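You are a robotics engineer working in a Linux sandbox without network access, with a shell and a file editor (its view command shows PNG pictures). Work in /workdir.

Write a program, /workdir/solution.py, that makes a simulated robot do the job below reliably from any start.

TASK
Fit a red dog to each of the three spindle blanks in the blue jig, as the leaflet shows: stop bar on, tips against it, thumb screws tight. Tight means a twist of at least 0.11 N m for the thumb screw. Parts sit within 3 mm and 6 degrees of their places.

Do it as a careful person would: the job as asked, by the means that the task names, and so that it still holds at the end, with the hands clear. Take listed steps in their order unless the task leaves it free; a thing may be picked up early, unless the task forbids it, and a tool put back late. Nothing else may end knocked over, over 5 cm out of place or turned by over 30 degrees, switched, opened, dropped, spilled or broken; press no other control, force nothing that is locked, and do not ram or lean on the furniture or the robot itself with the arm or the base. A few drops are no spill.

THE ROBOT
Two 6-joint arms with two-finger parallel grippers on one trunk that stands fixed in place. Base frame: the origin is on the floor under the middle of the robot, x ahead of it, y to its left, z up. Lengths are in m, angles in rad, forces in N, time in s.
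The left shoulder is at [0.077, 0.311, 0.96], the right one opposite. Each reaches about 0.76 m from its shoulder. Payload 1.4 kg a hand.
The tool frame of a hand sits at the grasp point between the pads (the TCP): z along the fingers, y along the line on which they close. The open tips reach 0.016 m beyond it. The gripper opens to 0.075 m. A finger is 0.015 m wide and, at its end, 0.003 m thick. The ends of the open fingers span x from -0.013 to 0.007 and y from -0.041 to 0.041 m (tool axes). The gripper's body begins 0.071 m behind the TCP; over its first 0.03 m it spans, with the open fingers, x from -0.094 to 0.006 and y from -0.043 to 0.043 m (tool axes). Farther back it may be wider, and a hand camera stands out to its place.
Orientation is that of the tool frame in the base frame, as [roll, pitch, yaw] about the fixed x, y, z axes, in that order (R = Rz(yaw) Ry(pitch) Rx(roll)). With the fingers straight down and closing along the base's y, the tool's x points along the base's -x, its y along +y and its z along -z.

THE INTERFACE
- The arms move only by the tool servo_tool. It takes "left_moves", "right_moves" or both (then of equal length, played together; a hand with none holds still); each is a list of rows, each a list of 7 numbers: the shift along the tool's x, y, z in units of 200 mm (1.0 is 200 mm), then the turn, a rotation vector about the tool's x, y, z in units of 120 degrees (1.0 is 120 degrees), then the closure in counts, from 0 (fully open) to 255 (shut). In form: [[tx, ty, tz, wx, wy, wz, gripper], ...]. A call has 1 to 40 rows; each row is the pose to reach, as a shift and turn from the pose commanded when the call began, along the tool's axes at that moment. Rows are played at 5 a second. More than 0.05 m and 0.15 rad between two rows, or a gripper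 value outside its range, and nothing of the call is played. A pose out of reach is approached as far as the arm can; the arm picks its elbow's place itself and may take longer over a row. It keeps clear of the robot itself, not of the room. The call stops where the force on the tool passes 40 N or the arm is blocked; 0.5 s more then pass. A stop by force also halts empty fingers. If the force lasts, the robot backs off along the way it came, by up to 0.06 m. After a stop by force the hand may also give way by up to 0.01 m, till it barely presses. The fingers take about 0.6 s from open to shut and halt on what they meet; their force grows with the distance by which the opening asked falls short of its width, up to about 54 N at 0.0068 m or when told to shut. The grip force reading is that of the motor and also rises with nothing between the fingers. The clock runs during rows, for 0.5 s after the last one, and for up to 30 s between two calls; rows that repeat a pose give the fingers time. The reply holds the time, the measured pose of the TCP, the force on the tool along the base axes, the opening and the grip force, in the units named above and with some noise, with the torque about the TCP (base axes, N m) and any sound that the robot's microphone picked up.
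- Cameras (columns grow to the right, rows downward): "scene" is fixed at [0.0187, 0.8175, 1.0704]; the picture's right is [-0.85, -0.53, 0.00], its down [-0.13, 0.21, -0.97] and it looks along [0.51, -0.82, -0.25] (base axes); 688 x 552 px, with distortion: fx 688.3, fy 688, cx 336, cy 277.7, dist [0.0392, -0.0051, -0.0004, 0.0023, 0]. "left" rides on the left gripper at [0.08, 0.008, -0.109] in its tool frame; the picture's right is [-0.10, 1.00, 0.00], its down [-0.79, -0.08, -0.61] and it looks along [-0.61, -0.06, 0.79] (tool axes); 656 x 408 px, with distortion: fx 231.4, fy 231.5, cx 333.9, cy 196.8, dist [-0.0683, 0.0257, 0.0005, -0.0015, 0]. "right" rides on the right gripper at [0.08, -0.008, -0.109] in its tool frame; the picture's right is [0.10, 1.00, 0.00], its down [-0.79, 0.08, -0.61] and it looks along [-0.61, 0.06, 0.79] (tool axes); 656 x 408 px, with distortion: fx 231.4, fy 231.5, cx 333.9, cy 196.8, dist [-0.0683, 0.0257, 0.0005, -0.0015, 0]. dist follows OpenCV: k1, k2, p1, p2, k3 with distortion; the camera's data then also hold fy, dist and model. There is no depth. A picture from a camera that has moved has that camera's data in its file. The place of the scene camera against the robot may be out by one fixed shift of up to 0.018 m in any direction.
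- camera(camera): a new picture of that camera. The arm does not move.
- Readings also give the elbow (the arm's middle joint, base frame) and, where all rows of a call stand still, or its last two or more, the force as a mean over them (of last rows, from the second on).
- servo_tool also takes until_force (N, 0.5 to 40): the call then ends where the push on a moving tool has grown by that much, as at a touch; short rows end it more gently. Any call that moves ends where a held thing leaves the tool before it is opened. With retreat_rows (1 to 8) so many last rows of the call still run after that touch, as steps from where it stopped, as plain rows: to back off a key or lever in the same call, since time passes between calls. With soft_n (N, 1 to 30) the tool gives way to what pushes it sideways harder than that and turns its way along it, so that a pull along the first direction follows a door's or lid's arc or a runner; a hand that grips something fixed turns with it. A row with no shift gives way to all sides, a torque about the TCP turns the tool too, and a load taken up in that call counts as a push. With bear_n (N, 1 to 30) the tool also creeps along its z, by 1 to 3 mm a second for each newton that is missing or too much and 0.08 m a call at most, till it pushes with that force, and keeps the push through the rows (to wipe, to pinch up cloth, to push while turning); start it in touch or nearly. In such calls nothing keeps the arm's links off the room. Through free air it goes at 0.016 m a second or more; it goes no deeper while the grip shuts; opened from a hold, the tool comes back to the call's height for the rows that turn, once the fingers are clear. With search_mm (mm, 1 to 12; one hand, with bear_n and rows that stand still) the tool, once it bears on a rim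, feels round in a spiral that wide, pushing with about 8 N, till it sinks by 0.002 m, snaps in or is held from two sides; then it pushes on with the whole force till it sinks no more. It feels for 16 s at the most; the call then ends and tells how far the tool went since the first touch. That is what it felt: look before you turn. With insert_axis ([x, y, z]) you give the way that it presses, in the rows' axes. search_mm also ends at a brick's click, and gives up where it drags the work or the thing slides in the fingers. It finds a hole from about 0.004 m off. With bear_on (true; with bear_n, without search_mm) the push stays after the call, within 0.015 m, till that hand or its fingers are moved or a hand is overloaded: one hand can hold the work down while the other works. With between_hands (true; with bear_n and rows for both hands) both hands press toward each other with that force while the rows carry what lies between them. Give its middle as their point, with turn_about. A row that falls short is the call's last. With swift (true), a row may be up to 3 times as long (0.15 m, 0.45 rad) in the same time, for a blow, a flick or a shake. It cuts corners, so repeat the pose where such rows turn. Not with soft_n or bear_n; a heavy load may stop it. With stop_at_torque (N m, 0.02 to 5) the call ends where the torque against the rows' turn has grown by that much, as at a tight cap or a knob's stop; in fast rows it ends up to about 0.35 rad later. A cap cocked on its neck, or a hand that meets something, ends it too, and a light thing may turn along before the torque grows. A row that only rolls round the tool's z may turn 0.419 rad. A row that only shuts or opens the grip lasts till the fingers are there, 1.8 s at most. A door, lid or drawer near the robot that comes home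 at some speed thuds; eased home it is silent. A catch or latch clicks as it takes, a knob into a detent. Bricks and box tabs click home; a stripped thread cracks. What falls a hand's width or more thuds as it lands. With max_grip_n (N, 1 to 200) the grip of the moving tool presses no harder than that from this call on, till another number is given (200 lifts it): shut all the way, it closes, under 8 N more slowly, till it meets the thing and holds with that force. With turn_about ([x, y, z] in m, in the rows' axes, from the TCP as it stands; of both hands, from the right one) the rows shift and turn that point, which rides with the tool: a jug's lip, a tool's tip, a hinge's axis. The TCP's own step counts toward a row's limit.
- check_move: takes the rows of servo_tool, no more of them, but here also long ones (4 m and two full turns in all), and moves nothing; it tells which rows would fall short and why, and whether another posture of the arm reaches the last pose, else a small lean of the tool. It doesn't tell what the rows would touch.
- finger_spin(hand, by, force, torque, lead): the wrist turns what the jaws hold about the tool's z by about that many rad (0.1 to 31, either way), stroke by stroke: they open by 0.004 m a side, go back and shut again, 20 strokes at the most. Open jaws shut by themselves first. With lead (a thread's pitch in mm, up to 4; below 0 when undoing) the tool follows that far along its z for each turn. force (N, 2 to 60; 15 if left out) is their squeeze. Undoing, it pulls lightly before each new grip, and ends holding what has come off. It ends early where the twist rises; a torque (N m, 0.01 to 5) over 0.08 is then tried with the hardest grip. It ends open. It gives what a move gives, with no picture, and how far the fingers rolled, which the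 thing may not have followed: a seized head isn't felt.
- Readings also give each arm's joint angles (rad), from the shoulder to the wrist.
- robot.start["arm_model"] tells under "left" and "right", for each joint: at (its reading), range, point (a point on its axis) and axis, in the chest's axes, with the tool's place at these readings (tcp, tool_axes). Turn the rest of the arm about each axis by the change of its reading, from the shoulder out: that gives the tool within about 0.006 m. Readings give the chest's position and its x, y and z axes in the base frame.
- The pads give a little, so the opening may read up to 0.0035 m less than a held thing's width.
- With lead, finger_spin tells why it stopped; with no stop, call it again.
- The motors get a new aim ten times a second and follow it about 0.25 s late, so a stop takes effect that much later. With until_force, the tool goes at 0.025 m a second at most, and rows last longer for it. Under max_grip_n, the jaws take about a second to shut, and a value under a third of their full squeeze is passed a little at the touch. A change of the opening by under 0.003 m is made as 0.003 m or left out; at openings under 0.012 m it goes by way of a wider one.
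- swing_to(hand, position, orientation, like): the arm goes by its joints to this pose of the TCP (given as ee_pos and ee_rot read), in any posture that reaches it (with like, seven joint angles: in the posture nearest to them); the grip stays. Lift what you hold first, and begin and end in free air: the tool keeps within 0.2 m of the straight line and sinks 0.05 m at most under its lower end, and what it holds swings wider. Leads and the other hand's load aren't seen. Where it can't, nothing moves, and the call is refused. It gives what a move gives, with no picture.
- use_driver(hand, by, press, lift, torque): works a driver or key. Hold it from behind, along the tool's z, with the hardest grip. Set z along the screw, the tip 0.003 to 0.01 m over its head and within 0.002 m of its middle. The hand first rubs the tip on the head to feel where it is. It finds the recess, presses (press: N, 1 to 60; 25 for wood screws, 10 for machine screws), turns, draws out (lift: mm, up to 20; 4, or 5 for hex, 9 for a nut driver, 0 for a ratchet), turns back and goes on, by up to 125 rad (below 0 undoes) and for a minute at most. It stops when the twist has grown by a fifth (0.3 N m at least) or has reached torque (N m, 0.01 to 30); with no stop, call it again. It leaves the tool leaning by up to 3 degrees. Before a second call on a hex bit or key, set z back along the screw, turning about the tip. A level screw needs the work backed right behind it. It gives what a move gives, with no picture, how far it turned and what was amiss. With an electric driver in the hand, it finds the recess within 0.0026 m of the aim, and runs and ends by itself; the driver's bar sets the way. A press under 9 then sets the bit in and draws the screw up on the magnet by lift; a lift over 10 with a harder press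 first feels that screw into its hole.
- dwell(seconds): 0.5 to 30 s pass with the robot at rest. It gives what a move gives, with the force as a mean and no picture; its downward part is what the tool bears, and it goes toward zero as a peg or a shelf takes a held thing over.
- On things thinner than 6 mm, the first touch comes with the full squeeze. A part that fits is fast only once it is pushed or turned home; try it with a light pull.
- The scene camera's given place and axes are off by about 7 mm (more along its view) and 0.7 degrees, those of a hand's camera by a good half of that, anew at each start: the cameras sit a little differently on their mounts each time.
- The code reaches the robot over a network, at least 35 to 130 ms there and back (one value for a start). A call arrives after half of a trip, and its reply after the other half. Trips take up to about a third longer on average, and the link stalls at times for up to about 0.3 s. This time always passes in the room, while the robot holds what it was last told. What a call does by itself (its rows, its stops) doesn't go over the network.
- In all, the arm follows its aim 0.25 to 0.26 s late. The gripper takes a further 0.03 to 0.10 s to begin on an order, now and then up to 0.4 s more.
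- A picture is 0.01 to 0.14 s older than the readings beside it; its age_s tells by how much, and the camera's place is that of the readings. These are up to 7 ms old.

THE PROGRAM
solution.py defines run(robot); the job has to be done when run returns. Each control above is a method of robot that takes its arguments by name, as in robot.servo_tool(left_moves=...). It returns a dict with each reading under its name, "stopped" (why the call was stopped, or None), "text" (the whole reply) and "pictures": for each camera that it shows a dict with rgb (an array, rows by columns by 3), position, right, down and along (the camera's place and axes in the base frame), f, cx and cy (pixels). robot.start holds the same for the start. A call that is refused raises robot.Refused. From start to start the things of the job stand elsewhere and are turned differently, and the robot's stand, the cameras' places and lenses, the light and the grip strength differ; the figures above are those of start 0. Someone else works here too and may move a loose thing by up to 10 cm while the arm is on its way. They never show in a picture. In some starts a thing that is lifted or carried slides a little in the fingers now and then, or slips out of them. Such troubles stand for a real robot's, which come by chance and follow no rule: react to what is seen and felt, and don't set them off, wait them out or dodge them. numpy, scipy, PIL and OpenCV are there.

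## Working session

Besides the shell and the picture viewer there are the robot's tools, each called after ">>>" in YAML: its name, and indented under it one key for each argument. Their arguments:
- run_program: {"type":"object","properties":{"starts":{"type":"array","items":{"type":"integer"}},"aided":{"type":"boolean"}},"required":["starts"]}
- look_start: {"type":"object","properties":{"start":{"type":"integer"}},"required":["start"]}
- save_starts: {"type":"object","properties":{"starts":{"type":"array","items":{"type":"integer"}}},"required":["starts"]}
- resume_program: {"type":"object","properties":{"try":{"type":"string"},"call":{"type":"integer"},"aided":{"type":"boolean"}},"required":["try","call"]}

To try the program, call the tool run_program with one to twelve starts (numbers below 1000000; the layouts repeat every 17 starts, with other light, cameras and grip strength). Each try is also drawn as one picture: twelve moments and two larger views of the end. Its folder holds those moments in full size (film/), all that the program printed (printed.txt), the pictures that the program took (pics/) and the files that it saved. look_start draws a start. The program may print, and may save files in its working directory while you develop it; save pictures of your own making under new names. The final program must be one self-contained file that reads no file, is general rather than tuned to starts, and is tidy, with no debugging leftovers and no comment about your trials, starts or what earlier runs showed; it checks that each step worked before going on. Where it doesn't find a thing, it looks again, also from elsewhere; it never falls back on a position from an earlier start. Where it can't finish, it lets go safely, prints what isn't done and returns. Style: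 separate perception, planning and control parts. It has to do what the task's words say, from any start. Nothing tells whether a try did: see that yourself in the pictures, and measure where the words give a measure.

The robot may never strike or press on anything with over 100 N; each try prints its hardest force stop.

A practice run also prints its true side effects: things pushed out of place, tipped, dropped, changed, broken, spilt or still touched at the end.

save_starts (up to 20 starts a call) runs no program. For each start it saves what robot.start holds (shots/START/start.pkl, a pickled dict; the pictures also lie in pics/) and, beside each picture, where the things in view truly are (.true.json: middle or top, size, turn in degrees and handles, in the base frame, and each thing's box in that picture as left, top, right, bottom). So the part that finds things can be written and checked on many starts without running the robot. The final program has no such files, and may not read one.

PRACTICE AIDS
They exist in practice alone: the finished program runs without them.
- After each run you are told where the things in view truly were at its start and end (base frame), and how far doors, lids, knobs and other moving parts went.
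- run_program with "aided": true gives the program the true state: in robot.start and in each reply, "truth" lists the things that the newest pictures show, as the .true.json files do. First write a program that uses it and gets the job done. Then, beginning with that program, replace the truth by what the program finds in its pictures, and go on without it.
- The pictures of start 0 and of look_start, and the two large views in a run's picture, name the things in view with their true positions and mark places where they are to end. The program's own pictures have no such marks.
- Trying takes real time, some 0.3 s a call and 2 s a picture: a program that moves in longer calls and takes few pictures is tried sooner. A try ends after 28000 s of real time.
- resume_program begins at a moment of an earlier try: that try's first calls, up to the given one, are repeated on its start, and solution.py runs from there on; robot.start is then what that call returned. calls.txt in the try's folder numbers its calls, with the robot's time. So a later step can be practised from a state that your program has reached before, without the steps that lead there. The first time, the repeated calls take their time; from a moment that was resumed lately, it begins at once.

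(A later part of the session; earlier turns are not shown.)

```bash
cd /workdir; cat src/30_vision.py src/35_calibration.py
```

```text
# ======================================================================================
# Perception: pictures and outlines
# ======================================================================================

def stiffness(turns, shifts):
    """The weight matrix of a belief in a pose, from its standard deviations."""
    return np.diag(1 / np.r_[np.broadcast_to(turns, 3), np.broadcast_to(shifts, 3)] ** 2)


FREE = stiffness(20 * DEG, 15 * MM)
RESTING = stiffness(np.array([0.3, 0.3, 20]) * DEG, np.array([15, 15, 0.5]) * MM)
FIXED = stiffness(0.001 * DEG, 0.001 * MM)
EDGE_NOISE = 1.0
SECTORS = 8


def colour_masks(image):
    red, green, blue = np.moveaxis(cv2.GaussianBlur(image, (0, 0), 0.7) + 2, -1, 0)
    top = np.maximum(np.maximum(red, green), blue)
    low = np.minimum(np.minimum(red, green), blue)
    yellow = (np.minimum(red, green) - blue > 0.45 * top) & (red > 0.95 * green) & (top > 25)
    scarlet = (red > 1.75 * green) & (red > 1.75 * blue) & (top > 25)
    grey = top - low < 0.25 * top
    return {'yellow': yellow, 'red': scarlet,
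            'blue': (blue > 1.45 * red) & (blue > 1.12 * green) & (top > 25),
            'wood': (red > 1.08 * green) & (red > 1.3 * blue) & (top > 25) & ~yellow & ~scarlet,
            'white': grey & (top > 70), 'steel': top - low < 0.35 * top}


class Shot:
    """One picture of a hand camera, with the belief in where that camera was."""

    def __init__(self, picture, side, readings, gap, bystanders):
        self.side, self.readings, self.gap, self.bystanders = side, readings, gap, bystanders
        self.rgb = np.asarray(picture['rgb'], np.uint8)
        self.lens = np.array([[picture['f'], 0, picture['cx']],
                              [0, picture.get('fy', picture['f']), picture['cy']], [0, 0, 1.0]])
        self.distortion = np.array(picture.get('dist', np.zeros(5)), float)
        self.pose, self.weight = np.eye(4), FIXED
        self.covered = np.zeros(self.rgb.shape[:2], bool)
        self.cache = {}

    @property
    def eye(self):
        return self.pose[:3, 3]

    def cached(self, key, make):
        if key not in self.cache:
            self.cache[key] = make()
        return self.cache[key]

    @property
    def image(self):
        return self.cached('image', lambda: self.rgb.astype(np.float32))

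    def colour(self, name):
        return self.cached('colours', lambda: colour_masks(self.image))[name]

    def pixels(self, points, pose=None):
        """Pixels of base frame points; far outside the picture for those behind the lens."""
        pose = self.pose if pose is None else pose
        local = (points - pose[:3, 3]) @ pose[:3, :3]
        depth = np.maximum(local[..., 2], 1e-3)
        x, y = np.clip(local[..., 0] / depth, -2.5, 2.5), np.clip(local[..., 1] / depth, -2.5, 2.5)
        k1, k2, p1, p2, k3 = self.distortion
        r2 = x * x + y * y
        gain = 1 + r2 * (k1 + r2 * (k2 + r2 * k3))
        bent = np.stack([x * gain + 2 * p1 * x * y + p2 * (r2 + 2 * x * x),
                         y * gain + p1 * (r2 + 2 * y * y) + 2 * p2 * x * y], -1)
        return np.where(local[..., 2:] > 0.015, bent * np.diag(self.lens)[:2] + self.lens[:2, 2], -1e4)

    def ray(self, pixel):
        flat = cv2.undistortPoints(np.array([[pixel]], float), self.lens, self.distortion).ravel()
        return unit(self.pose[:3, :3] @ np.r_[flat, 1])

    def cells(self, pixels):
        """Row and column of each pixel, and whether it is in the open part of the picture."""
        height, width = self.covered.shape
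        column = np.clip(np.rint(pixels[..., 0]), 0, width - 1).astype(int)
        row = np.clip(np.rint(pixels[..., 1]), 0, height - 1).astype(int)
        inside = (column > 2) & (column < width - 3) & (row > 2) & (row < height - 3)
        return row, column, inside & ~self.covered[row, column]

    def silhouette(self, things, swell):
        """The pixels that some things take up, widened by a number of pixels."""
        mask = np.zeros(self.covered.shape, np.uint8)
        for thing in things:
            points, owners = SKINS[thing.kind]
            pixels = self.pixels(carry(thing.pose, points))
            for owner in range(owners.max() + 1):
                part = pixels[(owners == owner) & (np.abs(pixels).max(1) < 900)]
                if len(part) > 2:
                    cv2.fillConvexPoly(mask, cv2.convexHull(part.round().astype(np.int32)), 1)
        disc = cv2.getStructuringElement(cv2.MORPH_ELLIPSE, (2 * swell + 1,) * 2)
        return cv2.dilate(mask, disc) > 0

    def edge_maps(self, slack):
        """For each sector of directions: is there an edge that way within some pixels?"""
        def make():
            smooth = cv2.GaussianBlur(self.image, (0, 0), 0.8)
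            du, dv = cv2.Sobel(smooth, -1, 1, 0) / 8, cv2.Sobel(smooth, -1, 0, 1) / 8
            angles = np.arange(SECTORS) * np.pi / SECTORS
            slopes = [norm(du * np.float32(np.cos(a)) + dv * np.float32(np.sin(a)), axis=2)
                      for a in angles]
            disc = cv2.getStructuringElement(cv2.MORPH_ELLIPSE, (2 * slack + 1,) * 2)
            maps = []
            for k, slope in enumerate(slopes):
                sharp = np.maximum(slope - slopes[k - SECTORS // 2] - 0.5, 0)
                maps.append(cv2.GaussianBlur(cv2.dilate(sharp / (sharp + 4), disc), (0, 0),
                                             0.5 + slack / 2))
            return (255 * np.array(maps)).astype(np.uint8)
        return self.cached(slack, make)

    def find_edges(self, pixels, normals, reach):
        """The offset along each normal to the likeliest edge, and that edge's clarity."""
        steps = np.arange(-reach - 1.5, reach + 1.51, 0.5)
        tangents = normals @ [[0, -1], [1, 0]]
        profile = 0
        for aside in (-1, 0, 1):
            spots = (pixels + aside * tangents)[:, None] + steps[:, None] * normals[:, None]
            profile = profile + cv2.remap(self.image, spots.astype(np.float32), None,
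                                          cv2.INTER_CUBIC, borderMode=cv2.BORDER_REPLICATE) / 3
        slope = norm(profile[:, 3:] - profile[:, :-3], axis=2) / 1.5
        middles = (steps[4:-1] + steps[1:-4]) / 2
        before, here, after = slope[:, :-2], slope[:, 1:-1], slope[:, 2:]
        offsets = middles + 0.25 * (before - after) / np.minimum(before - 2 * here + after, -1e-6)
        merit = ((here >= before) & (here > after) & (here > 2)) * here / (here + 12)
        merit = merit * np.exp(-0.5 * (middles / (0.8 * reach)) ** 2)
        best = np.arange(len(pixels)), merit.argmax(1)
        found = merit[best] > 0
        return np.where(found, offsets[best], 0), found * here[best] ** 2 / (here[best] ** 2 + 64)


def unhidden(eye, points, things, owner=None):
    """Which points, of an owner or of none, can be seen from an eye past some things."""
    seen = np.ones(len(points), bool)
    for thing in ([owner] if owner else []) + things:
        rays = points[seen] - eye
        to_middle = thing.middle - eye
        along = np.clip(rays @ to_middle / (np.sum(rays ** 2, axis=1) + 1e-12), 0, 1)
        if (norm(along[:, None] * rays - to_middle, axis=1) < thing.shape.size).any():
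            back = inv(thing.pose)
            swell = 0.7 * MM if 'finger' in thing.kind and thing is not owner else -0.15 * MM
            seen[seen] = ~thing.shape.hides(carry(back, eye), carry(back, points[seen]), swell)
    return seen


def outline(shot, view, thing, blockers, crop=True):
    """A thing's visible edge points from a camera pose, with their pixels, normals and strokes."""
    eye = view[:3, 3]
    points = carry(thing.pose, thing.shape.edge_points(carry(inv(thing.pose), eye)))
    pixels = shot.pixels(points, view)
    chosen = np.nonzero(shot.cells(pixels)[2] if crop else pixels[:, 0] > -1e3)[0]
    chosen = chosen[unhidden(eye, points[chosen], blockers, thing)]
    ahead = points[chosen] + 1e-4 * thing.shape.directions[chosen] @ thing.pose[:3, :3].T
    normals = unit(shot.pixels(ahead, view) - pixels[chosen]) @ [[0, 1], [-1, 0]]
    return points[chosen], pixels[chosen], normals, thing.shape.numbers[chosen]


def uncrowded(pixels, normals, strokes):
    """Which edge points have no other edge running close beside them."""
    clear = np.ones(len(pixels), bool)
    if len(pixels):
        pairs = cKDTree(pixels).query_pairs(4.0, output_type='ndarray')
        a, b = np.r_[pairs, pairs[:, ::-1]].T
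        step = pixels[b] - pixels[a]
        beside = np.abs(np.sum(step * normals[a], axis=1))
        parallel = np.abs(np.sum(normals[a] * normals[b], axis=1)) > 0.8
        clear[a[(strokes[a] != strokes[b]) & parallel & (beside > 0.3) & (beside < 2.2)
                & (np.sum(step ** 2, axis=1) - beside ** 2 < 4)]] = False
    return clear


@dataclass
class Fit:
    """Poses and weights of the shots and then the things, and how well each thing matched."""
    poses: list
    weights: list
    match: np.ndarray
    support: np.ndarray


def align(shots, things, weights, scenery=(), reaches=(5, 3, 2, 2), shot_weights=None):
    """Moves the cameras and the things, against the weights of their present poses, until the
    things' outlines lie on the edges in the pictures. The scenery only blocks the view."""
    beliefs = [body.pose for body in list(shots) + list(things)]
    poses = list(beliefs)
    size = 6 * len(poses)
    prior = np.zeros((size, size))
    for k, weight in enumerate(list(shot_weights or [s.weight for s in shots]) + list(weights)):
        prior[6 * k:6 * k + 6, 6 * k:6 * k + 6] = weight
    for reach in reaches:
        placed = [thing.at(pose) for thing, pose in zip(things, poses[len(shots):])]
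        blocks = []
        for (s, shot), (t, thing) in itertools.product(enumerate(shots), enumerate(placed)):
            blockers = placed[:t] + placed[t + 1:] + list(scenery) + shot.bystanders
            points, pixels, normals, strokes = outline(shot, poses[s], thing, blockers)
            if reach < 3:
                kept = uncrowded(pixels, normals, strokes)
                points, pixels, normals = points[kept], pixels[kept], normals[kept]
            if len(points) < 3:
                continue
            slope = np.stack([np.sum((shot.pixels(points + 1e-5 * axis, poses[s]) - pixels)
                                     * normals, axis=1) / 1e-5 for axis in (X, Y, Z)], 1)
            effect = np.c_[-np.cross(points - poses[s][:3, 3], slope), -slope,
                           np.cross(points - thing.pose[:3, 3], slope), slope]
            first = 6 * (len(shots) + t)
            blocks.append((t, np.r_[6 * s:6 * s + 6, first:first + 6], effect,
                           *shot.find_edges(pixels, normals, reach)))
        pull = prior @ np.concatenate([twist_between(*pair) for pair in zip(poses, beliefs)])
        step = np.zeros(size)
        for width in reach / np.array([1, 2, 3, 4]):
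            total, push = prior.copy(), pull.copy()
            for _, columns, effect, offsets, clarity in blocks:
                trust = clarity / (1 + ((offsets - effect @ step[columns]) / width) ** 2) ** 2
                weighted = effect.T * trust / EDGE_NOISE ** 2
                total[np.ix_(columns, columns)] += weighted @ effect
                push[columns] += weighted @ offsets
            step = np.linalg.solve(total, push)
        poses = [nudge(pose, twist) for pose, twist in zip(poses, step.reshape(-1, 6))]
    hits, support = np.zeros(len(things)), np.zeros(len(things))
    for t, columns, effect, offsets, clarity in blocks:
        hits[t] += np.sum((np.abs(offsets - effect @ step[columns]) < 0.8) & (clarity > 0.1))
        support[t] += len(offsets)
    spread = inv(total)
    return Fit(poses, [inv(spread[k:k + 6, k:k + 6]) for k in range(0, size, 6)],
               hits / np.maximum(support, 1), support)


def painted_points(shot, thing, blockers):
    """Visible points of a thing's coloured faces, by colour."""
    points, owners = SKINS[thing.kind]
    points = carry(thing.pose, points)
    colours = np.array(thing.shape.colours)[owners]
    seen = unhidden(shot.eye, points, blockers, thing)
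    return {name: points[seen & (colours == name)] for name in set(thing.shape.colours) - {None}}


def colour_match(shots, thing, scenery):
    """For each of a thing's colours, the share of its visible surface that has that colour."""
    counts = {}
    for shot in shots:
        for name, points in painted_points(shot, thing, scenery + shot.bystanders).items():
            row, column, inside = shot.cells(shot.pixels(points))
            counts[name] = counts.get(name, 0) + np.array(
                [np.sum(shot.colour(name)[row, column] & inside), inside.sum()])
    return {name: (hits + 1) / (count + 3) for name, (hits, count) in counts.items()}


def rate_guesses(shots, thing, offsets, scenery, slack):
    """How well a thing matches the pictures when it is shifted by each of some offsets."""
    edge_sum, edge_count, colour_sum, colour_count = np.zeros((4, len(offsets)))
    for shot in shots:
        blockers = scenery + shot.bystanders
        points, _, normals, _ = outline(shot, shot.pose, thing, blockers, crop=False)
        thin = slice(None, None, len(points) // 150 + 1)
        sector = np.rint(heading(normals[thin]) / np.pi * SECTORS).astype(int) % SECTORS
        row, column, inside = shot.cells(shot.pixels(points[thin] + offsets[:, None]))
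        edge_sum += np.sum(shot.edge_maps(slack)[sector, row, column] * inside, axis=1) / 255
        edge_count += inside.sum(1)
        for name, points in painted_points(shot, thing, blockers).items():
            thin = slice(None, None, len(points) // 80 + 1)
            row, column, inside = shot.cells(shot.pixels(points[thin] + offsets[:, None]))
            colour_sum += np.sum(shot.colour(name)[row, column] & inside, axis=1)
            colour_count += inside.sum(1)
    return edge_sum / (edge_count + 15) + 0.6 * colour_sum / (colour_count + 8)
# ======================================================================================
# Perception: where the hands and their cameras truly are
# ======================================================================================

def picture_pose(picture):
    """The camera pose that the motors' readings give."""
    axes = np.array([picture['right'], picture['down'], picture['along']], float).T
    pose = shift(picture['position'])
    pose[:3, :3] = Rotation.from_matrix(axes).as_matrix()
    return pose


def read_pose(reply, side):
    pose = shift(reply[side + '_ee_pos'])
    pose[:3, :3] = Rotation.from_euler('xyz', reply[side + '_ee_rot']).as_matrix()
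    return pose


ROUGH_CAMERA = stiffness(3 * DEG, 12 * MM)
CAMERA_SCATTER = stiffness(0.3 * DEG, 1.2 * MM)
USUAL_TORQUES = np.array([0, 9, 5, 0, 0, 0])
USUAL_SAG = np.array([0, 1, 0.3, 7, 7, 1]) / 1000
SAG_SPREAD = np.array([0.1, 1, 2, 6, 10, 10]) / 1000
TRUNK_SPREAD = np.array([0.5 * DEG, 0.8 * DEG, 3 * MM])


class Calibration:
    """How one arm's true joints differ from its readings, and the true seat of its camera."""

    def __init__(self, side, given_mount):
        self.side, self.given_mount = side, given_mount
        self.ideal = self.chain = Chain(side)
        self.mount = self.finger_mount = given_mount
        self.mount_weight = stiffness(0.5 * DEG, 6 * MM)
        self.offsets, self.sag = np.zeros(6), USUAL_SAG
        self.sightings = []

    def errors(self, joints):
        """What has to be added to the readings in a posture, or in many."""
        return self.offsets + self.sag * (self.ideal.weight_torques(joints) - USUAL_TORQUES)

    def place(self, shot):
        """Sets a shot's camera pose by the arm's readings, and marks what the hand covers."""
        tool = self.chain.tool(shot.readings + self.errors(shot.readings))
        shot.pose = tool @ self.mount
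        shot.weight = CAMERA_SCATTER if len(self.sightings) > 2 else ROUGH_CAMERA
        shot.covered = shot.silhouette(
            hand_things(shot.pose @ inv(self.finger_mount), shot.gap)[:3], 2)

    def fit_mount(self, shots):
        """Finds the camera's seat from the edges of the fingers; tells how well they matched."""
        best = None
        for offset in grid((-5, 0, 5), (-5, 0, 5), (-8, 0, 8)) * MM:
            mount, weight, match = self.given_mount @ shift(offset), self.mount_weight, 0
            for shot in shots:
                shot.pose, shot.covered = mount, np.zeros_like(shot.covered)
                fingers = hand_things(np.eye(4), shot.gap)[:2]
                fit = align([shot], fingers, [FIXED] * 2, shot_weights=[weight])
                mount, weight, match = fit.poses[0], fit.weights[0], match + fit.match.mean()
            if best is None or match > best[0]:
                best = match, mount, weight
        match, self.finger_mount, self.mount_weight = best
        self.mount = self.finger_mount
        return match / len(shots)


@dataclass
class Sighting:
    """A thing that lies on the table as a camera saw it, and the weight of that view."""
    readings: np.ndarray
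    mark: Thing
    seen: np.ndarray
    weight: np.ndarray


def root(*weights):
    """What scales a twist to standard deviations, under several independent errors."""
    return np.linalg.cholesky(inv(sum(inv(weight) for weight in weights))).T


def calibrate(calibrations):
    """Fits trunk, sag, joint offsets, camera seats and the sighted things to all sightings."""
    marks = list({id(s.mark): s.mark for c in calibrations for s in c.sightings}.values())
    starts = [mark.pose for mark in marks]
    roots = [np.array([root(s.weight, CAMERA_SCATTER) for s in c.sightings]) for c in calibrations]
    seats = [inv(root(c.mount_weight, stiffness(0.1 * DEG, 0.3 * MM))) for c in calibrations]

    def adopt(values):
        trunk, sag, arms, places = np.split(values, [3, 9, 33])
        roll, pitch, rise = trunk * TRUNK_SPREAD
        for c, own, seat in zip(calibrations, arms.reshape(2, 12), seats):
            c.chain = Chain(c.side, shift(rise * Z) @ turn([roll, pitch, 0]))
            c.sag, c.offsets = USUAL_SAG + sag * SAG_SPREAD, own[:6] * 2.5 * DEG
            c.mount = nudge(c.finger_mount, seat @ own[6:])
        for mark, start, (yaw, x, y) in zip(marks, starts, 0.1 * places.reshape(-1, 3)):
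            mark.pose = nudge(start, np.r_[0, 0, yaw, x, y, 0])

    def residuals(values):
        adopt(values)
        rows = [values]
        for c, own_roots in zip(calibrations, roots):
            if c.sightings:
                readings = np.array([s.readings for s in c.sightings])
                views = c.chain.tool(readings + c.errors(readings)) @ c.mount
                seen = np.array([s.mark.pose @ inv(s.seen) for s in c.sightings])
                rows.append((own_roots @ twist_between(seen, views)[..., None]).ravel())
        return np.concatenate(rows)

    guess = np.zeros(33 + 3 * len(marks))
    guess[9:15], guess[21:27] = (c.offsets / (2.5 * DEG) for c in calibrations)
    adopt(least_squares(residuals, guess, loss='soft_l1', f_scale=2.0, max_nfev=10).x)
```

```bash
cd /workdir; cat src/40_scene.py src/50_paths.py
```

```text
# ======================================================================================
# Perception: the things on the table
# ======================================================================================

@dataclass
class Kind:
    """What to expect of a kind of thing: number, colour, and the ways in which it can lie."""
    count: int
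    colour: str
    attitudes: tuple = (np.eye(4),)
    period: float = 360 * DEG
    area: float = 0.0


FITTINGS = {'jig': Kind(1, 'blue', area=0.004), 'leaflet': Kind(1, 'white', area=0.01),
            'dog board': Kind(1, 'wood', area=0.006), 'blank board': Kind(1, 'wood', area=0.006)}
PARTS = {'bar': Kind(1, 'yellow', (np.eye(4), turn(Y, 90 * DEG)), 180 * DEG, 4e-4),
         'dog': Kind(3, 'red', (np.eye(4), turn(Y, 90 * DEG)), 360 * DEG, 8e-5),
         'screw': Kind(3, 'yellow', tuple(turn(Y, np.array([0, 45, 70, 93, 180]) * DEG)),
                       360 * DEG, 8e-5),
         'blank': Kind(3, 'steel', (turn(Y, 90 * DEG),), 360 * DEG, 3e-4)}
BOARDS = ('dog board', 'blank board')
WORK_AREA = np.array([(0.16, -0.62), (0.95, 0.66)])
SETTLED = stiffness(np.array([0.02, 0.02, 0.3]) * DEG, np.array([1, 1, 0.02]) * MM)
ON_TABLE = stiffness(np.array([0.02, 0.02, 10]) * DEG, np.array([15, 15, 0.02]) * MM)


def on_level(shot, pixel, height):
    ray = shot.ray(pixel)
    return shot.eye + ray * (height - shot.eye[2]) / min(ray[2], -1e-3)


def in_work_area(point):
    return bool(np.all((point[:2] > WORK_AREA[0]) & (point[:2] < WORK_AREA[1])))


def best_few(guesses, count, distance, angle):
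    """The best rated of (rating, pose) pairs, leaving out those that are nearly alike."""
    kept = []
    for _, pose in sorted(guesses, key=lambda guess: -guess[0]):
        twists = [twist_between(pose, other) for other in kept]
        if all(norm(t[:3]) > angle or norm(t[3:]) > distance for t in twists):
            kept.append(pose)
            if len(kept) == count:
                break
    return kept


def try_poses(shots, kind, poses, offsets, scenery, slack):
    """Rates each pose at the best of some offsets."""
    guesses = []
    for pose in poses:
        ratings = rate_guesses(shots, Thing(kind, pose), offsets, scenery, slack)
        guesses.append((ratings.max(), shift(offsets[ratings.argmax()]) @ pose))
    return guesses


class Scene:
    """All that is known to be on the table; a held part is not among it."""

    def __init__(self):
        self.things = []

    def all(self, *kinds):
        return [thing for thing in self.things if thing.kind in kinds]

    def one(self, kind):
        return next(iter(self.all(kind)), None)

    def others(self, *things):
        return [thing for thing in self.things if thing not in things]

    def blobs(self, shot, kind, height):
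        """Area and middle pixel of the patches of a kind's colour that nothing known explains."""
        alike = [thing for thing in self.things
                 if thing.kind == 'leaflet' or kind.colour in thing.shape.colours
                 or (kind.colour == 'steel' and thing.kind == 'jig')]
        mask = shot.colour(kind.colour) & ~shot.covered & ~shot.silhouette(alike + shot.bystanders, 4)
        mask = cv2.morphologyEx(mask.astype(np.uint8), cv2.MORPH_CLOSE, np.ones((3, 3)))
        _, _, boxes, middles = cv2.connectedComponentsWithStats(mask)
        found = []
        for count, pixel in zip(boxes[1:, cv2.CC_STAT_AREA], middles[1:]):
            if count > 25:
                point = on_level(shot, pixel, height)
                depth = (point - shot.eye) @ shot.pose[:3, 2]
                if in_work_area(point) and count * (depth / shot.lens[0, 0]) ** 2 > kind.area:
                    found.append((count, pixel))
        return found

    def close_in(self, shot, name, pose, scenery):
        """Fits the jig, a board or the leaflet to one picture, from within a centimetre."""
        near = np.arange(-12, 13, 2) * MM
        _, pose = max(try_poses([shot], name, pose @ turn(Z, np.arange(-6, 7, 2) * DEG),
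                                grid(near, near, [0]), scenery, 2), key=lambda guess: guess[0])
        fit = align([shot], [Thing(name, pose)], [ON_TABLE], scenery, (8, 6, 4, 3, 2, 2),
                    [10 * ROUGH_CAMERA])
        enough = fit.support[0] / (fit.support[0] + 0.05 * len(SHAPES[name].points))
        seen = inv(fit.poses[0]) @ fit.poses[1]
        colours = colour_match([shot], Thing(name, shot.pose @ seen), scenery)
        return fit.match[0] * enough * min(1.0, 0.5 + min(colours.values())), pose, seen

    def find_fittings(self, names, shot):
        """Looks for the jig, or for the boards, in each near patch of their colour."""
        height, wide = TABLE_TOP + 0.02, np.arange(-90, 91, 9) * MM
        for _, pixel in sorted(self.blobs(shot, FITTINGS[names[0]], height),
                               key=lambda blob: -blob[0])[:3]:
            anchor = np.r_[on_level(shot, pixel, height)[:2], TABLE_TOP]
            if all(self.one(name) for name in names) or norm(anchor - shot.eye) > 0.5:
                continue
            rated = []
            for name in names:
                looks = 'full ' + name if name in BOARDS else name
                poses = (shift(anchor) @ turn(Z, np.arange(0, 360, 8) * DEG)
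                         @ shift(-SHAPES[name].middle * [1, 1, 0]))
                coarse = try_poses([shot], looks, poses, grid(wide, wide, [0]), self.things, 5)
                poses = best_few(coarse, 5, 1.0, 20 * DEG)
                rated += [(*self.close_in(shot, looks, pose, self.things)[:2], name)
                          for pose in poses + [pose @ turn(Z, np.pi) for pose in poses[:2]]]
            rated.sort(key=lambda entry: -entry[0])
            quality, pose, name = rated[0]
            runner_up = max(rival for rival, other, kind in rated
                            if kind != name or other[:3, 0] @ pose[:3, 0] < 0.9)
            self.note('fitting', name, quality, [(round(runner_up,2),)])
            if quality > max(0.62, runner_up + 0.06) and not self.one(name):
                self.things.append(Thing(name, pose))

    def find_leaflet(self, shots):
        """Looks for the white sheet that stands behind the work."""
        behind = grid((0.75, 0.85), np.arange(-0.4, 0.41, 0.1), TABLE_TOP + np.array([0, 0.1, 0.2]))
        views = sorted(shots, key=lambda shot: -shot.cells(shot.pixels(behind))[2].sum())[:9]
        poses = shift([0.75, 0, TABLE_TOP]) @ turn(Z, np.arange(-35, 36, 5) * DEG)
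        offsets = grid(np.arange(-150, 151, 8), np.arange(-400, 401, 12), [0]) * MM
        guesses = try_poses(views, 'leaflet', poses, offsets, self.things, 5)
        fits = [align(views, [Thing('leaflet', pose)], [ON_TABLE], self.things, (12, 9, 7, 5, 4, 3))
                for pose in best_few(guesses, 4, 0.03, 2 * DEG)]
        fit = max(fits, key=lambda fit: fit.match[0])
        self.note('leaflet', fit.match, fit.support, len(views))
        if fit.match[0] > 0.55:
            self.things.append(Thing('leaflet', fit.poses[-1]))

    def note(self, *a):
        pass

    def sight(self, shot, fitting, spread):
        """A fitting's pose as one picture shows it, for the calibration; None if unclear."""
        scenery = self.others(fitting)
        wide = np.linspace(-spread, spread, 2 * round(spread / 0.006) + 1)
        guesses = try_poses([shot], fitting.kind, fitting.pose @ turn(Z, np.array([-5, 0, 5]) * DEG),
                            grid(wide, wide, [0]), scenery, 4)
        quality, _, seen = max((self.close_in(shot, fitting.kind, pose, scenery)
                                for pose in best_few(guesses, 2, 0.012, 1)), key=lambda e: e[0])
        self.note('sight', shot.side, fitting.kind, round(quality, 2))
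        if quality < 0.58:
            return None
        fit = align([shot], [fitting.at(shot.pose @ seen)], [FIXED], (), (3, 2), [ROUGH_CAMERA])
        return Sighting(shot.readings, fitting, inv(fit.poses[0]) @ shot.pose @ seen, fit.weights[0])

    def register(self, shots):
        """Corrects the camera poses by the jig and the boards, and forgets a board that has gone."""
        marks = self.all('jig', 'dog board', 'blank board')
        fit = align(shots, marks, [FIXED if m.kind == 'jig' else SETTLED for m in marks],
                    self.others(*marks))
        gone = [mark for mark, match, support in zip(marks, fit.match, fit.support)
                if mark.kind != 'jig' and match < 0.35 and support > 0.4 * len(mark.shape.points)]
        if gone:
            self.things = self.others(*gone)
            for shot in shots:
                self.find_fittings(BOARDS, shot)
            return
        for shot, pose, weight in zip(shots, fit.poses, fit.weights):
            shot.pose, shot.weight = pose, weight

    def measure(self, shots, part, weight=FREE, reaches=(5, 3, 2, 2)):
        """Fits a part; gives its pose, the quality of the fit and the edge points behind it."""
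        scenery = self.others(part)
        fit = align(shots, [part], [weight], scenery, reaches)
        colour = colour_match(shots, part.at(fit.poses[-1]), scenery)[PARTS[part.kind].colour]
        return fit.poses[-1], fit.match[0] * min(1.0, colour + 0.2), fit.support[0]

    def locate(self, shots, scenery=()):
        """Corrects the camera poses by the jig and the boards."""
        marks = self.all('jig', *BOARDS)
        fit = align(shots, marks, [FIXED if m.kind == 'jig' else SETTLED for m in marks],
                    self.others(*marks) + list(scenery))
        for shot, pose, weight in zip(shots, fit.poses, fit.weights):
            shot.pose, shot.weight = pose, weight

    def track(self, shots, part, weight, others=()):
        """Fits a part from where it is expected, else from the best of some other poses."""
        scenery = self.others(part)
        fits = [align(shots, [part], [weight], scenery, (3, 3, 2, 2))]
        if fits[0].match[0] < 0.85:
            near = np.arange(-6, 7, 1.5) * MM
            guesses = try_poses(shots, part.kind, [part.pose, *others], grid(near, near, near), scenery, 1)
            fits += [align(shots, [part.at(pose)], [weight], scenery, (3, 3, 2, 2))
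                     for pose in best_few(guesses, 4, 0.002, 3 * DEG)]
        fit = max(fits, key=lambda fit: fit.match[0] * fit.support[0] / (fit.support[0] + 10))
        self.note('track', part.kind, [(f.match[0].round(2), f.support[0]) for f in fits], twist_between(part.pose, fit.poses[-1]))
        if fit.match[0] < 0.5 or fit.support[0] < 20:
            return False
        part.pose = fit.poses[-1]
        for shot, pose in zip(shots, fit.poses):
            shot.pose = pose
        return True

    def spot(self, shot, pixel, shots, colour):
        """The point on a pixel's ray that has a colour in all pictures that show it."""
        points = np.array([on_level(shot, pixel, TABLE_TOP + h) for h in np.arange(4, 110, 2) * MM])
        free = np.min([t.shape.distances(carry(inv(t.pose), points), 0.05)
                       for t in self.all(*FITTINGS) + [FURNITURE]], axis=0)
        votes = np.where(unhidden(shot.eye, points, self.all(*FITTINGS)) & (free > 2 * MM), 0, -9.0)
        votes -= np.abs(free - 11 * MM) / 0.05
        for other in shots:
            row, column, inside = other.cells(other.pixels(points))
            density = other.cached(colour, lambda: cv2.GaussianBlur(
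                other.colour(colour).astype(np.float32), (0, 0), 4))
            seen = inside & unhidden(other.eye, points, self.all(*FITTINGS))
            votes += np.where(seen, density[row, column], 0.3)
        return points[votes.argmax()]

    def part_guesses(self, name, anchor, shots):
        kind, guesses = PARTS[name], []
        long = SHAPES[name].size > 0.05
        around = np.arange(-4, 5, 2) * MM
        for attitude in kind.attitudes:
            upright_screw = name == 'screw' and abs(attitude[2, 2]) > 0.99
            yaws = np.arange(0, 1e-3 if upright_screw else kind.period, (6 if long else 15) * DEG)
            for pose in shift(anchor) @ turn(Z, yaws) @ attitude:
                lengthwise = pose[:3, np.argmax(SHAPES[name].high - SHAPES[name].low)]
                slides = np.arange(-48, 49, 4) * MM if long else np.arange(-12, 13, 4) * MM \
                    if name == 'dog' else np.zeros(1)
                offsets = (slides[:, None, None] * lengthwise
                           + grid(around, around, around[::2])).reshape(-1, 3)
                guesses += try_poses(shots, name, [pose], offsets, self.things, 3 if long else 1)
        return best_few(guesses, 5, 0.01, 25 * DEG)

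    def adopt(self, name, poses, shots):
        """Takes in the best fit from some first guesses, if it is good."""
        fits = [self.measure(shots, Thing(name, pose), reaches=(7, 5, 3, 2, 2)) for pose in poses]
        pose, quality, support = max(fits, key=lambda fit: fit[1] * fit[2] / (fit[2] + 30))
        good = quality > 0.45 and support > 50
        if good:
            self.things.append(Thing(name, pose))
        return good

    def find_parts(self, name, shots, wanted):
        """Looks for parts of a kind until the scene has the wanted number."""
        kind, tried = PARTS[name], []
        for _ in range(8):
            if len(self.all(name)) >= wanted:
                return
            blobs = sorted(((count, shot, pixel) for shot in shots
                            for count, pixel in self.blobs(shot, kind, TABLE_TOP + 0.02)),
                           key=lambda blob: -blob[0])
            anchors = (self.spot(shot, pixel, shots, kind.colour) for _, shot, pixel in blobs)
            anchor = next((a for a in anchors if all(norm(a - b) > 0.012 for b in tried)), None)
            if anchor is None:
                return
            tried.append(anchor)
            views = self.best_views(anchor, shots)
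            self.adopt(name, self.part_guesses(name, anchor, views), views)

    def best_views(self, point, shots, count=3):
        """The nearest shots that show a point."""
        showing = [shot for shot in shots if shot.cells(shot.pixels(point))[2]
                   and unhidden(shot.eye, point[None] + 5 * MM * Z, self.all(*FITTINGS))[0]]
        return sorted(showing or shots, key=lambda shot: norm(shot.eye - point))[:count]

    def find_racked_blanks(self, shots, wanted):
        board = self.one('blank board')
        for y in (-50, 0, 50) if board else ():
            place = board.pose @ shift(np.array([0, y, 30]) * MM) @ turn(Y, 90 * DEG)
            taken = any(norm(b.middle - place[:3, 3]) < 0.03 for b in self.all('blank'))
            if not taken and len(self.all('blank')) < wanted:
                views = self.best_views(place[:3, 3], shots)
                slides = np.arange(-30, 31, 2)[:, None] * MM * place[:3, 2]
                guesses = try_poses(views, 'blank', [place, place @ turn(X, np.pi)], slides,
                                    self.things, 1)
                self.adopt('blank', [pose for _, pose in guesses], views)

    def update(self, shots, wanted):
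        """Brings the scene up to date with new pictures; wanted tells the parts not in a hand."""
        self.register(shots)
        for part in self.all(*PARTS):
            views = [shot for shot in shots if norm(shot.eye - part.middle) < 0.32]
            if views and not part.seated:
                pose, quality, support = self.measure(views, part)
                if support > 80 and quality < 0.35:
                    self.things.remove(part)
                elif support > 80 and quality > 0.5 and len(views) > 1:
                    part.pose = pose
        self.find_racked_blanks(shots, wanted['blank'])
        for name in PARTS:
            self.find_parts(name, shots, wanted[name])
# ======================================================================================
# Planning: clearance, routes and viewpoints
# ======================================================================================

WIDE_OPEN = 0.075
JOINT_MARGIN = 0.1
ARMS_APART = 0.035


def resample(chain, waypoints, stride, swing):
    """Joint angles along waypoints, in even steps of at most a stride and a swing of the tool."""
    waypoints = np.array(waypoints)
    fine = np.concatenate([np.linspace(a, b, int(np.abs(b - a).max() / 0.1) + 1, endpoint=False)
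                           for a, b in zip(waypoints, waypoints[1:])] + [waypoints[-1:]])
    poses = chain.tool(fine)
    twists = twist_between(poses[:-1], poses[1:])
    effort = np.r_[0, np.cumsum(np.maximum(norm(twists[:, 3:], axis=1) / stride,
                                           norm(twists[:, :3], axis=1) / swing) + 1e-9)]
    marks = np.linspace(0, effort[-1], int(np.ceil(effort[-1])) + 1)
    return np.array([np.interp(marks, effort, column) for column in fine.T]).T


def straight(start, end):
    """Poses along a straight line from one pose to another."""
    twist = twist_between(start, end)
    count = int(max(norm(twist[3:]) / 0.004, norm(twist[:3]) / 0.04)) + 2
    return np.array([nudge(start, twist * share) for share in np.linspace(0, 1, count)])


def rest_joints(chain):
    return chain.joints(shift([0.26, 0.44 * chain.sign, 1.0]) @ FINGERS_DOWN)


class Mover:
    """An arm as the planner sees it: with its opening and its load, among obstacles."""

    def __init__(self, chain, gap, obstacles, other_arm, load=None):
        self.chain, self.obstacles, self.other_arm = chain, obstacles, other_arm
        self.things = hand_things(np.eye(4), gap) + ([load] if load else [])
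        self.points = skin_of(self.things)

    def room(self, joints, limit):
        _, elbow, wrist, _, tool = self.chain.links(joints)
        links = skin_of([Thing('forearm', elbow), Thing('wrist', wrist)])
        points = np.r_[carry(tool, self.points), links]
        return min(distances(points, self.obstacles, limit).min(),
                   distances(points, self.other_arm, limit + 2 * ARMS_APART).min() - ARMS_APART)

    def is_clear(self, waypoints, margin):
        """Whether a path keeps a margin, or else the room that its nearer end has."""
        path = resample(self.chain, waypoints, 0.012, 0.08)
        places = self.chain.tool(path)[:, :3, 3]
        ends = [(places[k], self.room(path[k], margin)) for k in (0, -1)]
        for joints, place in zip(path[1:-1], places[1:-1]):
            needed = min(room - MM + 0.3 * norm(place - end) for end, room in ends)
            if self.room(joints, margin) < min(needed, margin - MM):
                return False
        return True

    def route(self, start, end):
        """Joint waypoints of a clear path, raised or drawn in as far as it takes."""
        def raised(joints, angle):
            return np.clip(joints + [0, -angle, 0, angle, 0, 0], JOINT_LOW + 0.05, JOINT_HIGH - 0.05)

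        def drawn_in(joints):
            return np.r_[joints[0], rest_joints(self.chain)[1:]]

        lifts = sorted(itertools.product((0, 0.06, 0.12, 0.2, 0.3, 0.45), repeat=2), key=sum)
        options = [[start, raised(start, first), raised(end, last), end] for first, last in lifts]
        for lift in (0.1, 0.25, 0.45):
            for middle in ([drawn_in(start)], [drawn_in(end)], [drawn_in(start), drawn_in(end)]):
                options.append([start, raised(start, lift), *middle, raised(end, lift), end])
        for margin in (0.022, 0.012):
            for waypoints in options:
                if self.is_clear(waypoints, margin):
                    return waypoints
        raise Setback('no clear path')


def viewpoints(mover, mount, here, probes, reach, eyes=(), margin=0.03):
    """Joint angles, best first, from which a hand camera sees some points well.

    reach is the range of distances; the view is to differ from those of some other eyes.
    """
    random, count = np.random.default_rng(len(eyes)), 40000
    target = probes.mean(0)
    tilt, bearing = random.uniform(0, 65 * DEG, count), random.uniform(-np.pi, np.pi, count)
    tools = (turn(Z, bearing) @ turn(Y, tilt) @ turn(Z, random.uniform(-np.pi, np.pi, count))
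             @ FINGERS_DOWN)
    aside, above = random.uniform(-0.7, 0.7, count), random.uniform(0.05, 0.6, count)
    sight = np.einsum('nij,nj->ni', (tools @ mount)[:, :3, :3],
                      unit(np.c_[aside, -above, np.ones(count)]))
    distance = random.uniform(*reach, count)
    tools[:, :3, 3] = target - sight * distance[:, None] - (tools @ mount)[:, :3, 3]
    cameras, joints = tools @ mount, mover.chain.joints(tools)
    cost = 12 * distance + 0.3 * np.abs(joints - here).max(1) + 0.3 * tilt
    cost += np.abs(aside) * 0.7 + np.abs(above - 0.4) + 0.7 * sight[:, 2]
    for eye in eyes:
        cost += 3 * np.exp(-(angle_between(-sight, eye - target) / (45 * DEG)) ** 2)
    usable = np.nonzero((joint_room(joints) > JOINT_MARGIN) & (sight[:, 2] < -0.35)
                        & (tools[:, 2, 3] > TABLE_TOP + margin + 0.02))[0]
    rated = []
    for k in usable[np.argsort(cost[usable])][:2000]:
        tool, eye = tools[k], cameras[k, :3, 3]
        if mover.room(joints[k], margin) >= margin:
            own = [thing.at(tool @ thing.pose) for thing in mover.things if thing.kind != 'camera']
            local = carry(inv(cameras[k]), probes)
            seen = (np.abs(local[:, :2]) < local[:, 2:] * [1.25, 0.78]).all(1)
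            seen &= unhidden(eye, probes, own + mover.obstacles + mover.other_arm)
            rated.append((cost[k] + 5 * (1 - seen.mean()), k))
            if len(rated) == 200 or (len(rated) > 5 and min(rated)[0] < cost[k]):
                break
    return [joints[k] for _, k in sorted(rated)[:6]]
```

```bash
cd /workdir; cat src/55_grips.py
```

```text
# ======================================================================================
# Planning: grips and places
# ======================================================================================

@dataclass
class Grips:
    """Ways to hold a part: tool poses in the part's frame, widths, costs and the points held."""
    poses: np.ndarray
    widths: np.ndarray
    costs: np.ndarray
    points: np.ndarray = None


def grips_around(*spots, flips=(0, np.pi)):
    """Grips from all sides at (point, closing axis, width, depths, cost) spots, given in mm.

    A depth tells how far beyond the TCP the point lies; the deeper in the jaws, the better.
    """
    rows = []
    for point, axis, width, depths, cost in spots:
        point = np.array(point) * MM
        frame = shift(point) @ turn(np.cross(Y, axis), 90 * DEG)
        for depth, flip, angle in itertools.product(depths, flips, np.arange(0, 360, 6) * DEG):
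            pad = np.array([min(0.35 * depth - 2, 2), 0, depth]) * MM
            rows.append((frame @ turn(Y, angle) @ turn(Z, flip) @ shift(-pad), width * MM,
                         cost + 0.008 * (depth ** 2 - min(depths) ** 2), point))
    return Grips(*map(np.array, zip(*rows)))


SCREW_TIP = HEAD_HEIGHT / 2 - SCREW_LENGTH
GRIPS = {
    'bar': grips_around(*[((0, y, 0), axis, width, (6, 10, 15), abs(y) / 30)
                          for y in (0, 15, -15, 35, -35) for axis, width in ((X, 16), (Z, 22))]),
    'dog': grips_around(((0, 0, 2), X, 11.8, (3, 5, 7, 10, 13), 0),
                        ((0, 0, 0), Y, 24.2, (6, 9, 12), 2), ((0, 0, 13), Y, 14.1, (9, 12), 1.5)),
    'blank': grips_around(*[((0, 0, z), Y, 8, (5, 8, 11, 13), abs(z) / 50)
                            for z in (-40, -25, -13, -10, -7, -4, -1, 15, 32)],
                          ((0, 0, 59), Y, 11.6, (7, 11), 1.5), flips=[0]),
    'screw': grips_around(((0, 0, 0), Y, 21.8, (5, 7, 9, 11, 13), 0),
                          *[((0, 0, z), Y, 5, (10, 13), 2) for z in (-17, -23)],
                          ((0, 0, -12), Y, 10.4, (8, 11, 13), 2),
                          ((0, 0, -11.8), Z, SCREW_LENGTH, (9, 12), 3), flips=[0])}
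ROLLS = turn(Z, np.arange(0, 360, 6) * DEG)
SYMMETRIES = {'bar': turn(np.array([0 * X, X, Y, Z]), np.pi), 'dog': ROLLS[::30],
              'blank': ROLLS, 'screw': ROLLS}

# A part that the jaws meet askew comes square with them as they shut: turns that it may take.
SKEWS = {'bar': grid([0], (-25, -17, -9, 0, 9, 17, 25), (-48, -36, -24, -12, 0, 12, 24, 36, 48)) * DEG,
         'dog': grid([0], [-12, 0, 12], [-20, -10, 0, 10, 20]) * DEG,
         'blank': np.zeros((1, 3)), 'screw': np.zeros((1, 3))}


def hand_samples():
    """Points on the shut hand, sparser away from the tips, and their travel per metre of opening."""
    points = skin_of(hand_things(np.eye(4), 0))
    spread = skin_of(hand_things(np.eye(4), 1)) - points
    spacing = np.select([points[:, 2] > -0.012, points[:, 2] > -0.04], [0.003, 0.007], 0.014)
    cells = np.c_[(points / spacing[:, None]).round(), spread[:, 1], spacing]
    corners = ConvexHull(points + 0.02 * spread).vertices
    kept = np.union1d(np.unique(cells, axis=0, return_index=True)[1], corners)
    return points[kept], spread[kept]


HAND_POINTS, HAND_SPREAD = hand_samples()
HAND_ALLOWANCE = 0.04 * np.maximum(norm(HAND_POINTS, axis=1) - 0.02, 0)
HAND_CORNERS = ConvexHull(HAND_POINTS + 0.02 * HAND_SPREAD).vertices
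LEAST_ROOM, AMPLE_ROOM = 1.0 * MM, 4 * MM
SIDE_ROOM = 4.5 * MM
TOUCH = 0.6 * MM
HOVER = 0.03


def hand_rooms(tools, gaps, obstacles):
    """The clearance of a hand at each of some tool poses, with an opening for each."""
    local = HAND_POINTS + gaps[:, None, None] * HAND_SPREAD
    points = local @ np.swapaxes(tools[:, :3, :3], 1, 2) + tools[:, None, :3, 3] + TOUCH * Z
    rooms = distances(points.reshape(-1, 3), obstacles, 0.015).reshape(len(tools), -1)
    return (rooms - HAND_ALLOWANCE).min(1)


def way_out(tools):
    """The direction nearest to straight up in which open jaws can leave a part."""
    closing = tools[..., :3, 1]
    return unit(Z - closing * closing[..., 2:])


def posture_costs(chain, tools):
    """What speaks against tool poses: infinite where the arm cannot take them over the table."""
    lowest = (tools[..., 2, :3] @ (HAND_POINTS + 0.02 * HAND_SPREAD)[HAND_CORNERS].T).min(-1)
    usable = (tools[..., 2, 2] < -0.35) & (lowest + tools[..., 2, 3] > TABLE_TOP)
    room = np.full(usable.shape, -1.0)
    room[usable] = joint_room(chain.joints(tools[usable]))
    costs = 4 * np.maximum(0.35 - room, 0) + 0.6 * (1 + tools[..., 2, 2])
    return np.where(room > JOINT_MARGIN / 2, costs, np.inf)


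def roomiest(paths, gaps, costs, obstacles):
    """Of some paths of an open hand, with their costs, the best one and its cost with clearance."""
    best, least = None, np.inf
    order = np.argsort(costs)[:min(np.isfinite(costs).sum(), 24)]
    for batch in np.array_split(order, [2, 8]):
        batch = batch[costs[batch] < least]
        rooms = np.full(len(batch), AMPLE_ROOM)
        for stage in range(paths.shape[1]):
            fit = rooms > LEAST_ROOM
            if fit.any():
                rooms[fit] = np.minimum(rooms[fit], hand_rooms(
                    paths[batch[fit], stage], gaps[batch[fit]], obstacles))
        for k, room in zip(batch, rooms):
            total = costs[k] + 2 * (AMPLE_ROOM - room) ** 2 / (AMPLE_ROOM - LEAST_ROOM) ** 2
            if room > LEAST_ROOM and total < least:
                best, least = k, total
    return best, least


def with_ways_out(tools):
    """Each tool pose, and poses on the way out from it."""
    steps = np.array([0, 0.3, 0.6, 1])[:, None] * HOVER * way_out(tools)[:, None]
    return shift(steps) @ tools[:, None]


class Pickups:
    """The ways in which an arm can take up a part, for each of its grips."""

    def __init__(self, chain, part, obstacles):
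        self.chain, self.part, self.obstacles = chain, part, obstacles
        self.grips, skews = GRIPS[part.kind], SKEWS[part.kind]
        pivots = shift(self.grips.points)[:, None]
        turns = ROLLS if SYMMETRIES[part.kind] is ROLLS else turn(skews)
        self.tools = part.pose @ pivots @ turns @ (inv(pivots) @ self.grips.poses[:, None])
        slope = np.abs(self.tools[..., 2, 1])
        self.askew = (np.where(slope < 0.72, 1.5 * slope ** 2, np.inf)
                      + 6 * np.sum(skews ** 2, axis=1) + 2 * norm(skews, axis=1))
        self.costs = posture_costs(chain, self.tools) + self.askew
        self.best = functools.cache(self.find_best)

    def find_best(self, number):
        """Tool pose, opening and cost of the best way to take a grip."""
        usable = np.isfinite(self.costs[number])
        tools = self.tools[number, usable]
        local = carry(self.part.pose, SKINS[self.part.kind][0]) - tools[:, None, :3, 3]
        x, y, z = np.moveaxis(local @ tools[:, :3, :3], -1, 0)
        between = (z < 0.017) & (x < 0.008) & (x > 0.9 * z - 0.021)
        low, high = np.where(between, y, 1).min(1), np.where(between, y, -1).max(1)
        tools, widths = tools @ shift((low + high)[:, None] / 2 * Y), high - low
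        fouled = np.any((z < -0.055) & (x < 0.015), axis=1) | (widths < 0)
        if len(SKEWS[self.part.kind]) == 1:
            fouled |= np.abs(widths - self.grips.widths[number]) > MM
        costs = np.where(fouled, np.inf, posture_costs(self.chain, tools) + self.askew[number, usable])
        tools, gaps = np.r_[tools, tools], np.r_[widths + 2 * SIDE_ROOM, widths + SIDE_ROOM]
        costs = np.where(gaps < WIDE_OPEN, np.r_[costs, costs + 1], np.inf)
        k, cost = roomiest(with_ways_out(tools), gaps, costs, self.obstacles)
        return (None, None, cost) if k is None else (tools[k], gaps[k], cost)


@dataclass
class Place:
    """Where a part is to go: its poses on the way in, from hovering to home."""
    kind: str
    way: np.ndarray
    grip_costs: object = None

    @property
    def pose(self):
        return self.way[-1]

    def nearest(self, pose):
        """The symmetry of the part that brings its home pose nearest to a pose."""
        turns = SYMMETRIES[self.kind]
        if turns is ROLLS:
            local = inv(self.pose) @ pose
            return turn(Z, np.arctan2(local[1, 0] - local[0, 1], local[0, 0] + local[1, 1]))
        return turns[np.argmin(norm(twist_between(self.pose @ turns, pose)[:, :3], axis=1))]


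class Deliveries:
    """The ways in which an arm can bring a part to a place, for each of some grips."""

    def __init__(self, chain, place, grips, obstacles):
        self.place, self.grips, self.obstacles = place, grips, obstacles
        self.ways = place.way @ SYMMETRIES[place.kind][:, None]
        tools = self.ways[:, [0, -1]] @ grips.poses[:, None, None]
        self.costs = posture_costs(chain, tools).max(-1)
        if place.grip_costs:
            self.costs += place.grip_costs(tools[:, :, -1], self.ways[:, -1], self.costs)
        self.best = functools.cache(self.find_best)

    def find_best(self, number):
        """The part's poses on the best way in with a grip, and the cost."""
        tools = self.ways @ self.grips.poses[number]
        paths = np.concatenate([with_ways_out(tools[:, -1]), tools[:, :-1]], 1)
        gaps = np.full(len(tools), self.grips.widths[number] + SIDE_ROOM)
        k, cost = roomiest(paths, gaps, self.costs[number], self.obstacles)
        return None if k is None else self.ways[k], cost


@dataclass
class Transfer:
    """How to take a part: tool pose, opening, the expected hold, and where it is to go."""
    tool: np.ndarray
    opening: float
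    grip: np.ndarray
    width: float
    place: Place
    cost: float


def best_transfer(pickups, deliveries, limit=np.inf):
    """The best grip that both takes a part up and brings it to a place, if there is one."""
    grips, best = pickups.grips, None
    reach_costs = pickups.costs.min(1)
    bounds = grips.costs + reach_costs + deliveries.costs.min(1)
    for number in np.argsort(bounds)[:300]:
        if bounds[number] >= limit:
            break
        cost = grips.costs[number] + deliveries.best(number)[1]
        if cost + reach_costs[number] < limit:
            tool, opening, taking = pickups.best(number)
            if cost + taking < limit:
                best = Transfer(tool, opening, grips.poses[number], grips.widths[number],
                                deliveries.place, cost + taking)
                limit = best.cost - 0.1
    return best


# How a part may be set down to be taken anew: as it is let go, as it comes to rest, and the cost.
RESTS = {'bar': [(0 * X, 0 * X, 0), (90 * DEG * X, 90 * DEG * X, 4)],
         'dog': [(90 * DEG * Y, 90 * DEG * Y, 0)], 'blank': [(89 * DEG * Y, 89 * DEG * Y, 0)],
         'screw': [(70 * DEG * Y, 70 * DEG * Y, 0), (90 * DEG * Y, 90 * DEG * Y, 1),
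                   (112 * DEG * Y, 90 * DEG * Y, 3)]}
REGRIP_COST = 3.0


def free_spots(chain, part, obstacles):
    """Two spots on the table, within easy reach, with room for a part and a hand."""
    spots = grid(np.arange(0.26, 0.6, 0.02), np.arange(-0.54, 0.55, 0.02), [TABLE_TOP + 0.008])
    room = distances(spots, [thing for thing in obstacles if thing is not FURNITURE], 0.15)
    costs = (20 * np.abs(norm((spots - chain.base[:3, 3])[:, :2], axis=1) - 0.36)
             + 40 * np.maximum(part.shape.size + 0.06 - room, 0) + 2 * norm(spots - part.middle, axis=1))
    costs[room < part.shape.size + 0.015] = np.inf
    first = spots[costs.argmin()]
    costs[norm(spots - first, axis=1) < 0.1] = np.inf
    return first, spots[costs.argmin()]


def on_table(kind, spot, attitude):
    lowest = carry(attitude, SKINS[kind][0])[:, 2].min()
    return shift([*spot[:2], TABLE_TOP - lowest]) @ attitude


def plan_transfer(chains, part, place, obstacles):
    """The arm and the transfer that bring a part to a place, or to a spot where it can be taken anew."""
    grips, best, limit = GRIPS[part.kind], None, np.inf
    pickups = [Pickups(chain, part, obstacles) for chain in chains]
    deliveries = [Deliveries(chain, place, grips, obstacles) for chain in chains]
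    for k in range(len(chains)):
        transfer = best_transfer(pickups[k], deliveries[k], limit)
        if transfer:
            best, limit = (k, transfer), transfer.cost
    if limit < REGRIP_COST + 3:
        return best
    onward = []
    for k, chain in enumerate(chains):
        if np.isfinite(deliveries[k].costs.min()):
            for spot, yaw, (let_go, at_rest, cost) in itertools.product(
                    free_spots(chain, part, obstacles), np.arange(0, 360, 45) * DEG, RESTS[part.kind]):
                rested = part.at(on_table(part.kind, spot, turn(Z, yaw) @ turn(at_rest)))
                second = best_transfer(Pickups(chain, rested, obstacles), deliveries[k], limit - cost)
                cost += REGRIP_COST + (second.cost if second else 3 * REGRIP_COST)
                onward.append((cost, on_table(part.kind, spot, turn(Z, yaw) @ turn(let_go))))
    for cost, pose in sorted(onward, key=lambda entry: entry[0]):
        for k, chain in enumerate(chains):
            if cost + 1 < limit and np.isfinite(pickups[k].costs.min()):
                aside = Deliveries(chain, Place(part.kind, lowering(pose, 30)), grips, obstacles)
                first = best_transfer(pickups[k], aside, limit - cost)
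                if first:
                    best, limit = (k, first), first.cost + cost - 0.3
    return best


def lowering(pose, *heights):
    return shift(np.array(heights + (0,))[:, None] * MM * Z) @ pose


def bar_place(jig):
    home = jig.pose @ shift(np.array([0, PIN_Y, PIN_BLOCK_TOP + 11]) * MM) @ turn(Z, 90 * DEG)
    return Place('bar', lowering(home, 48, 35))


def dog_place(jig, slot):
    home = jig.pose @ shift(np.array([slot, 0, BORE_HEIGHT]) * MM) @ turn(Z, 90 * DEG)
    return Place('dog', lowering(home, 54, 41))


BLANK_STROKE = 27.0


def blank_place(jig, slot):
    middle = np.array([slot, PIN_Y - 8 - BLANK_LENGTH / 2, BORE_HEIGHT]) * MM
    home = jig.pose @ shift(middle) @ turn(X, 90 * DEG)
    laid = home @ shift(BLANK_STROKE * MM * Z)

    def between_plates(tools, parts, costs):
        along = np.einsum('gsj,sj->gs', tools[..., :3, 3] - parts[:, :3, 3], parts[:, :3, 2])
        return np.where((along > -0.02) & (along < 0.04), 0, 2)

    return Place('blank', np.r_[lowering(laid, 25), [home]], between_plates)


def screw_place(dog):
    """The screw with its tip just inside the dog's thread, and room to turn it on from there."""
    home = dog.pose @ shift((DOG_TOP - SCREW_TIP - 3) * MM * Z)

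    def free_to_turn(tools, parts, costs):
        onward = np.array([np.roll(costs, step, axis=1) for step in range(1, 25)])
        steps = np.cumprod(np.isfinite(onward), axis=0).sum(0)
        on_head = norm(tools[..., :3, 3] - parts[:, :3, 3], axis=-1) < 0.0115
        return np.where(on_head & (steps >= 5), 3 * (1 - steps / 24), np.inf)

    return Place('screw', lowering(home, 20), free_to_turn)
```

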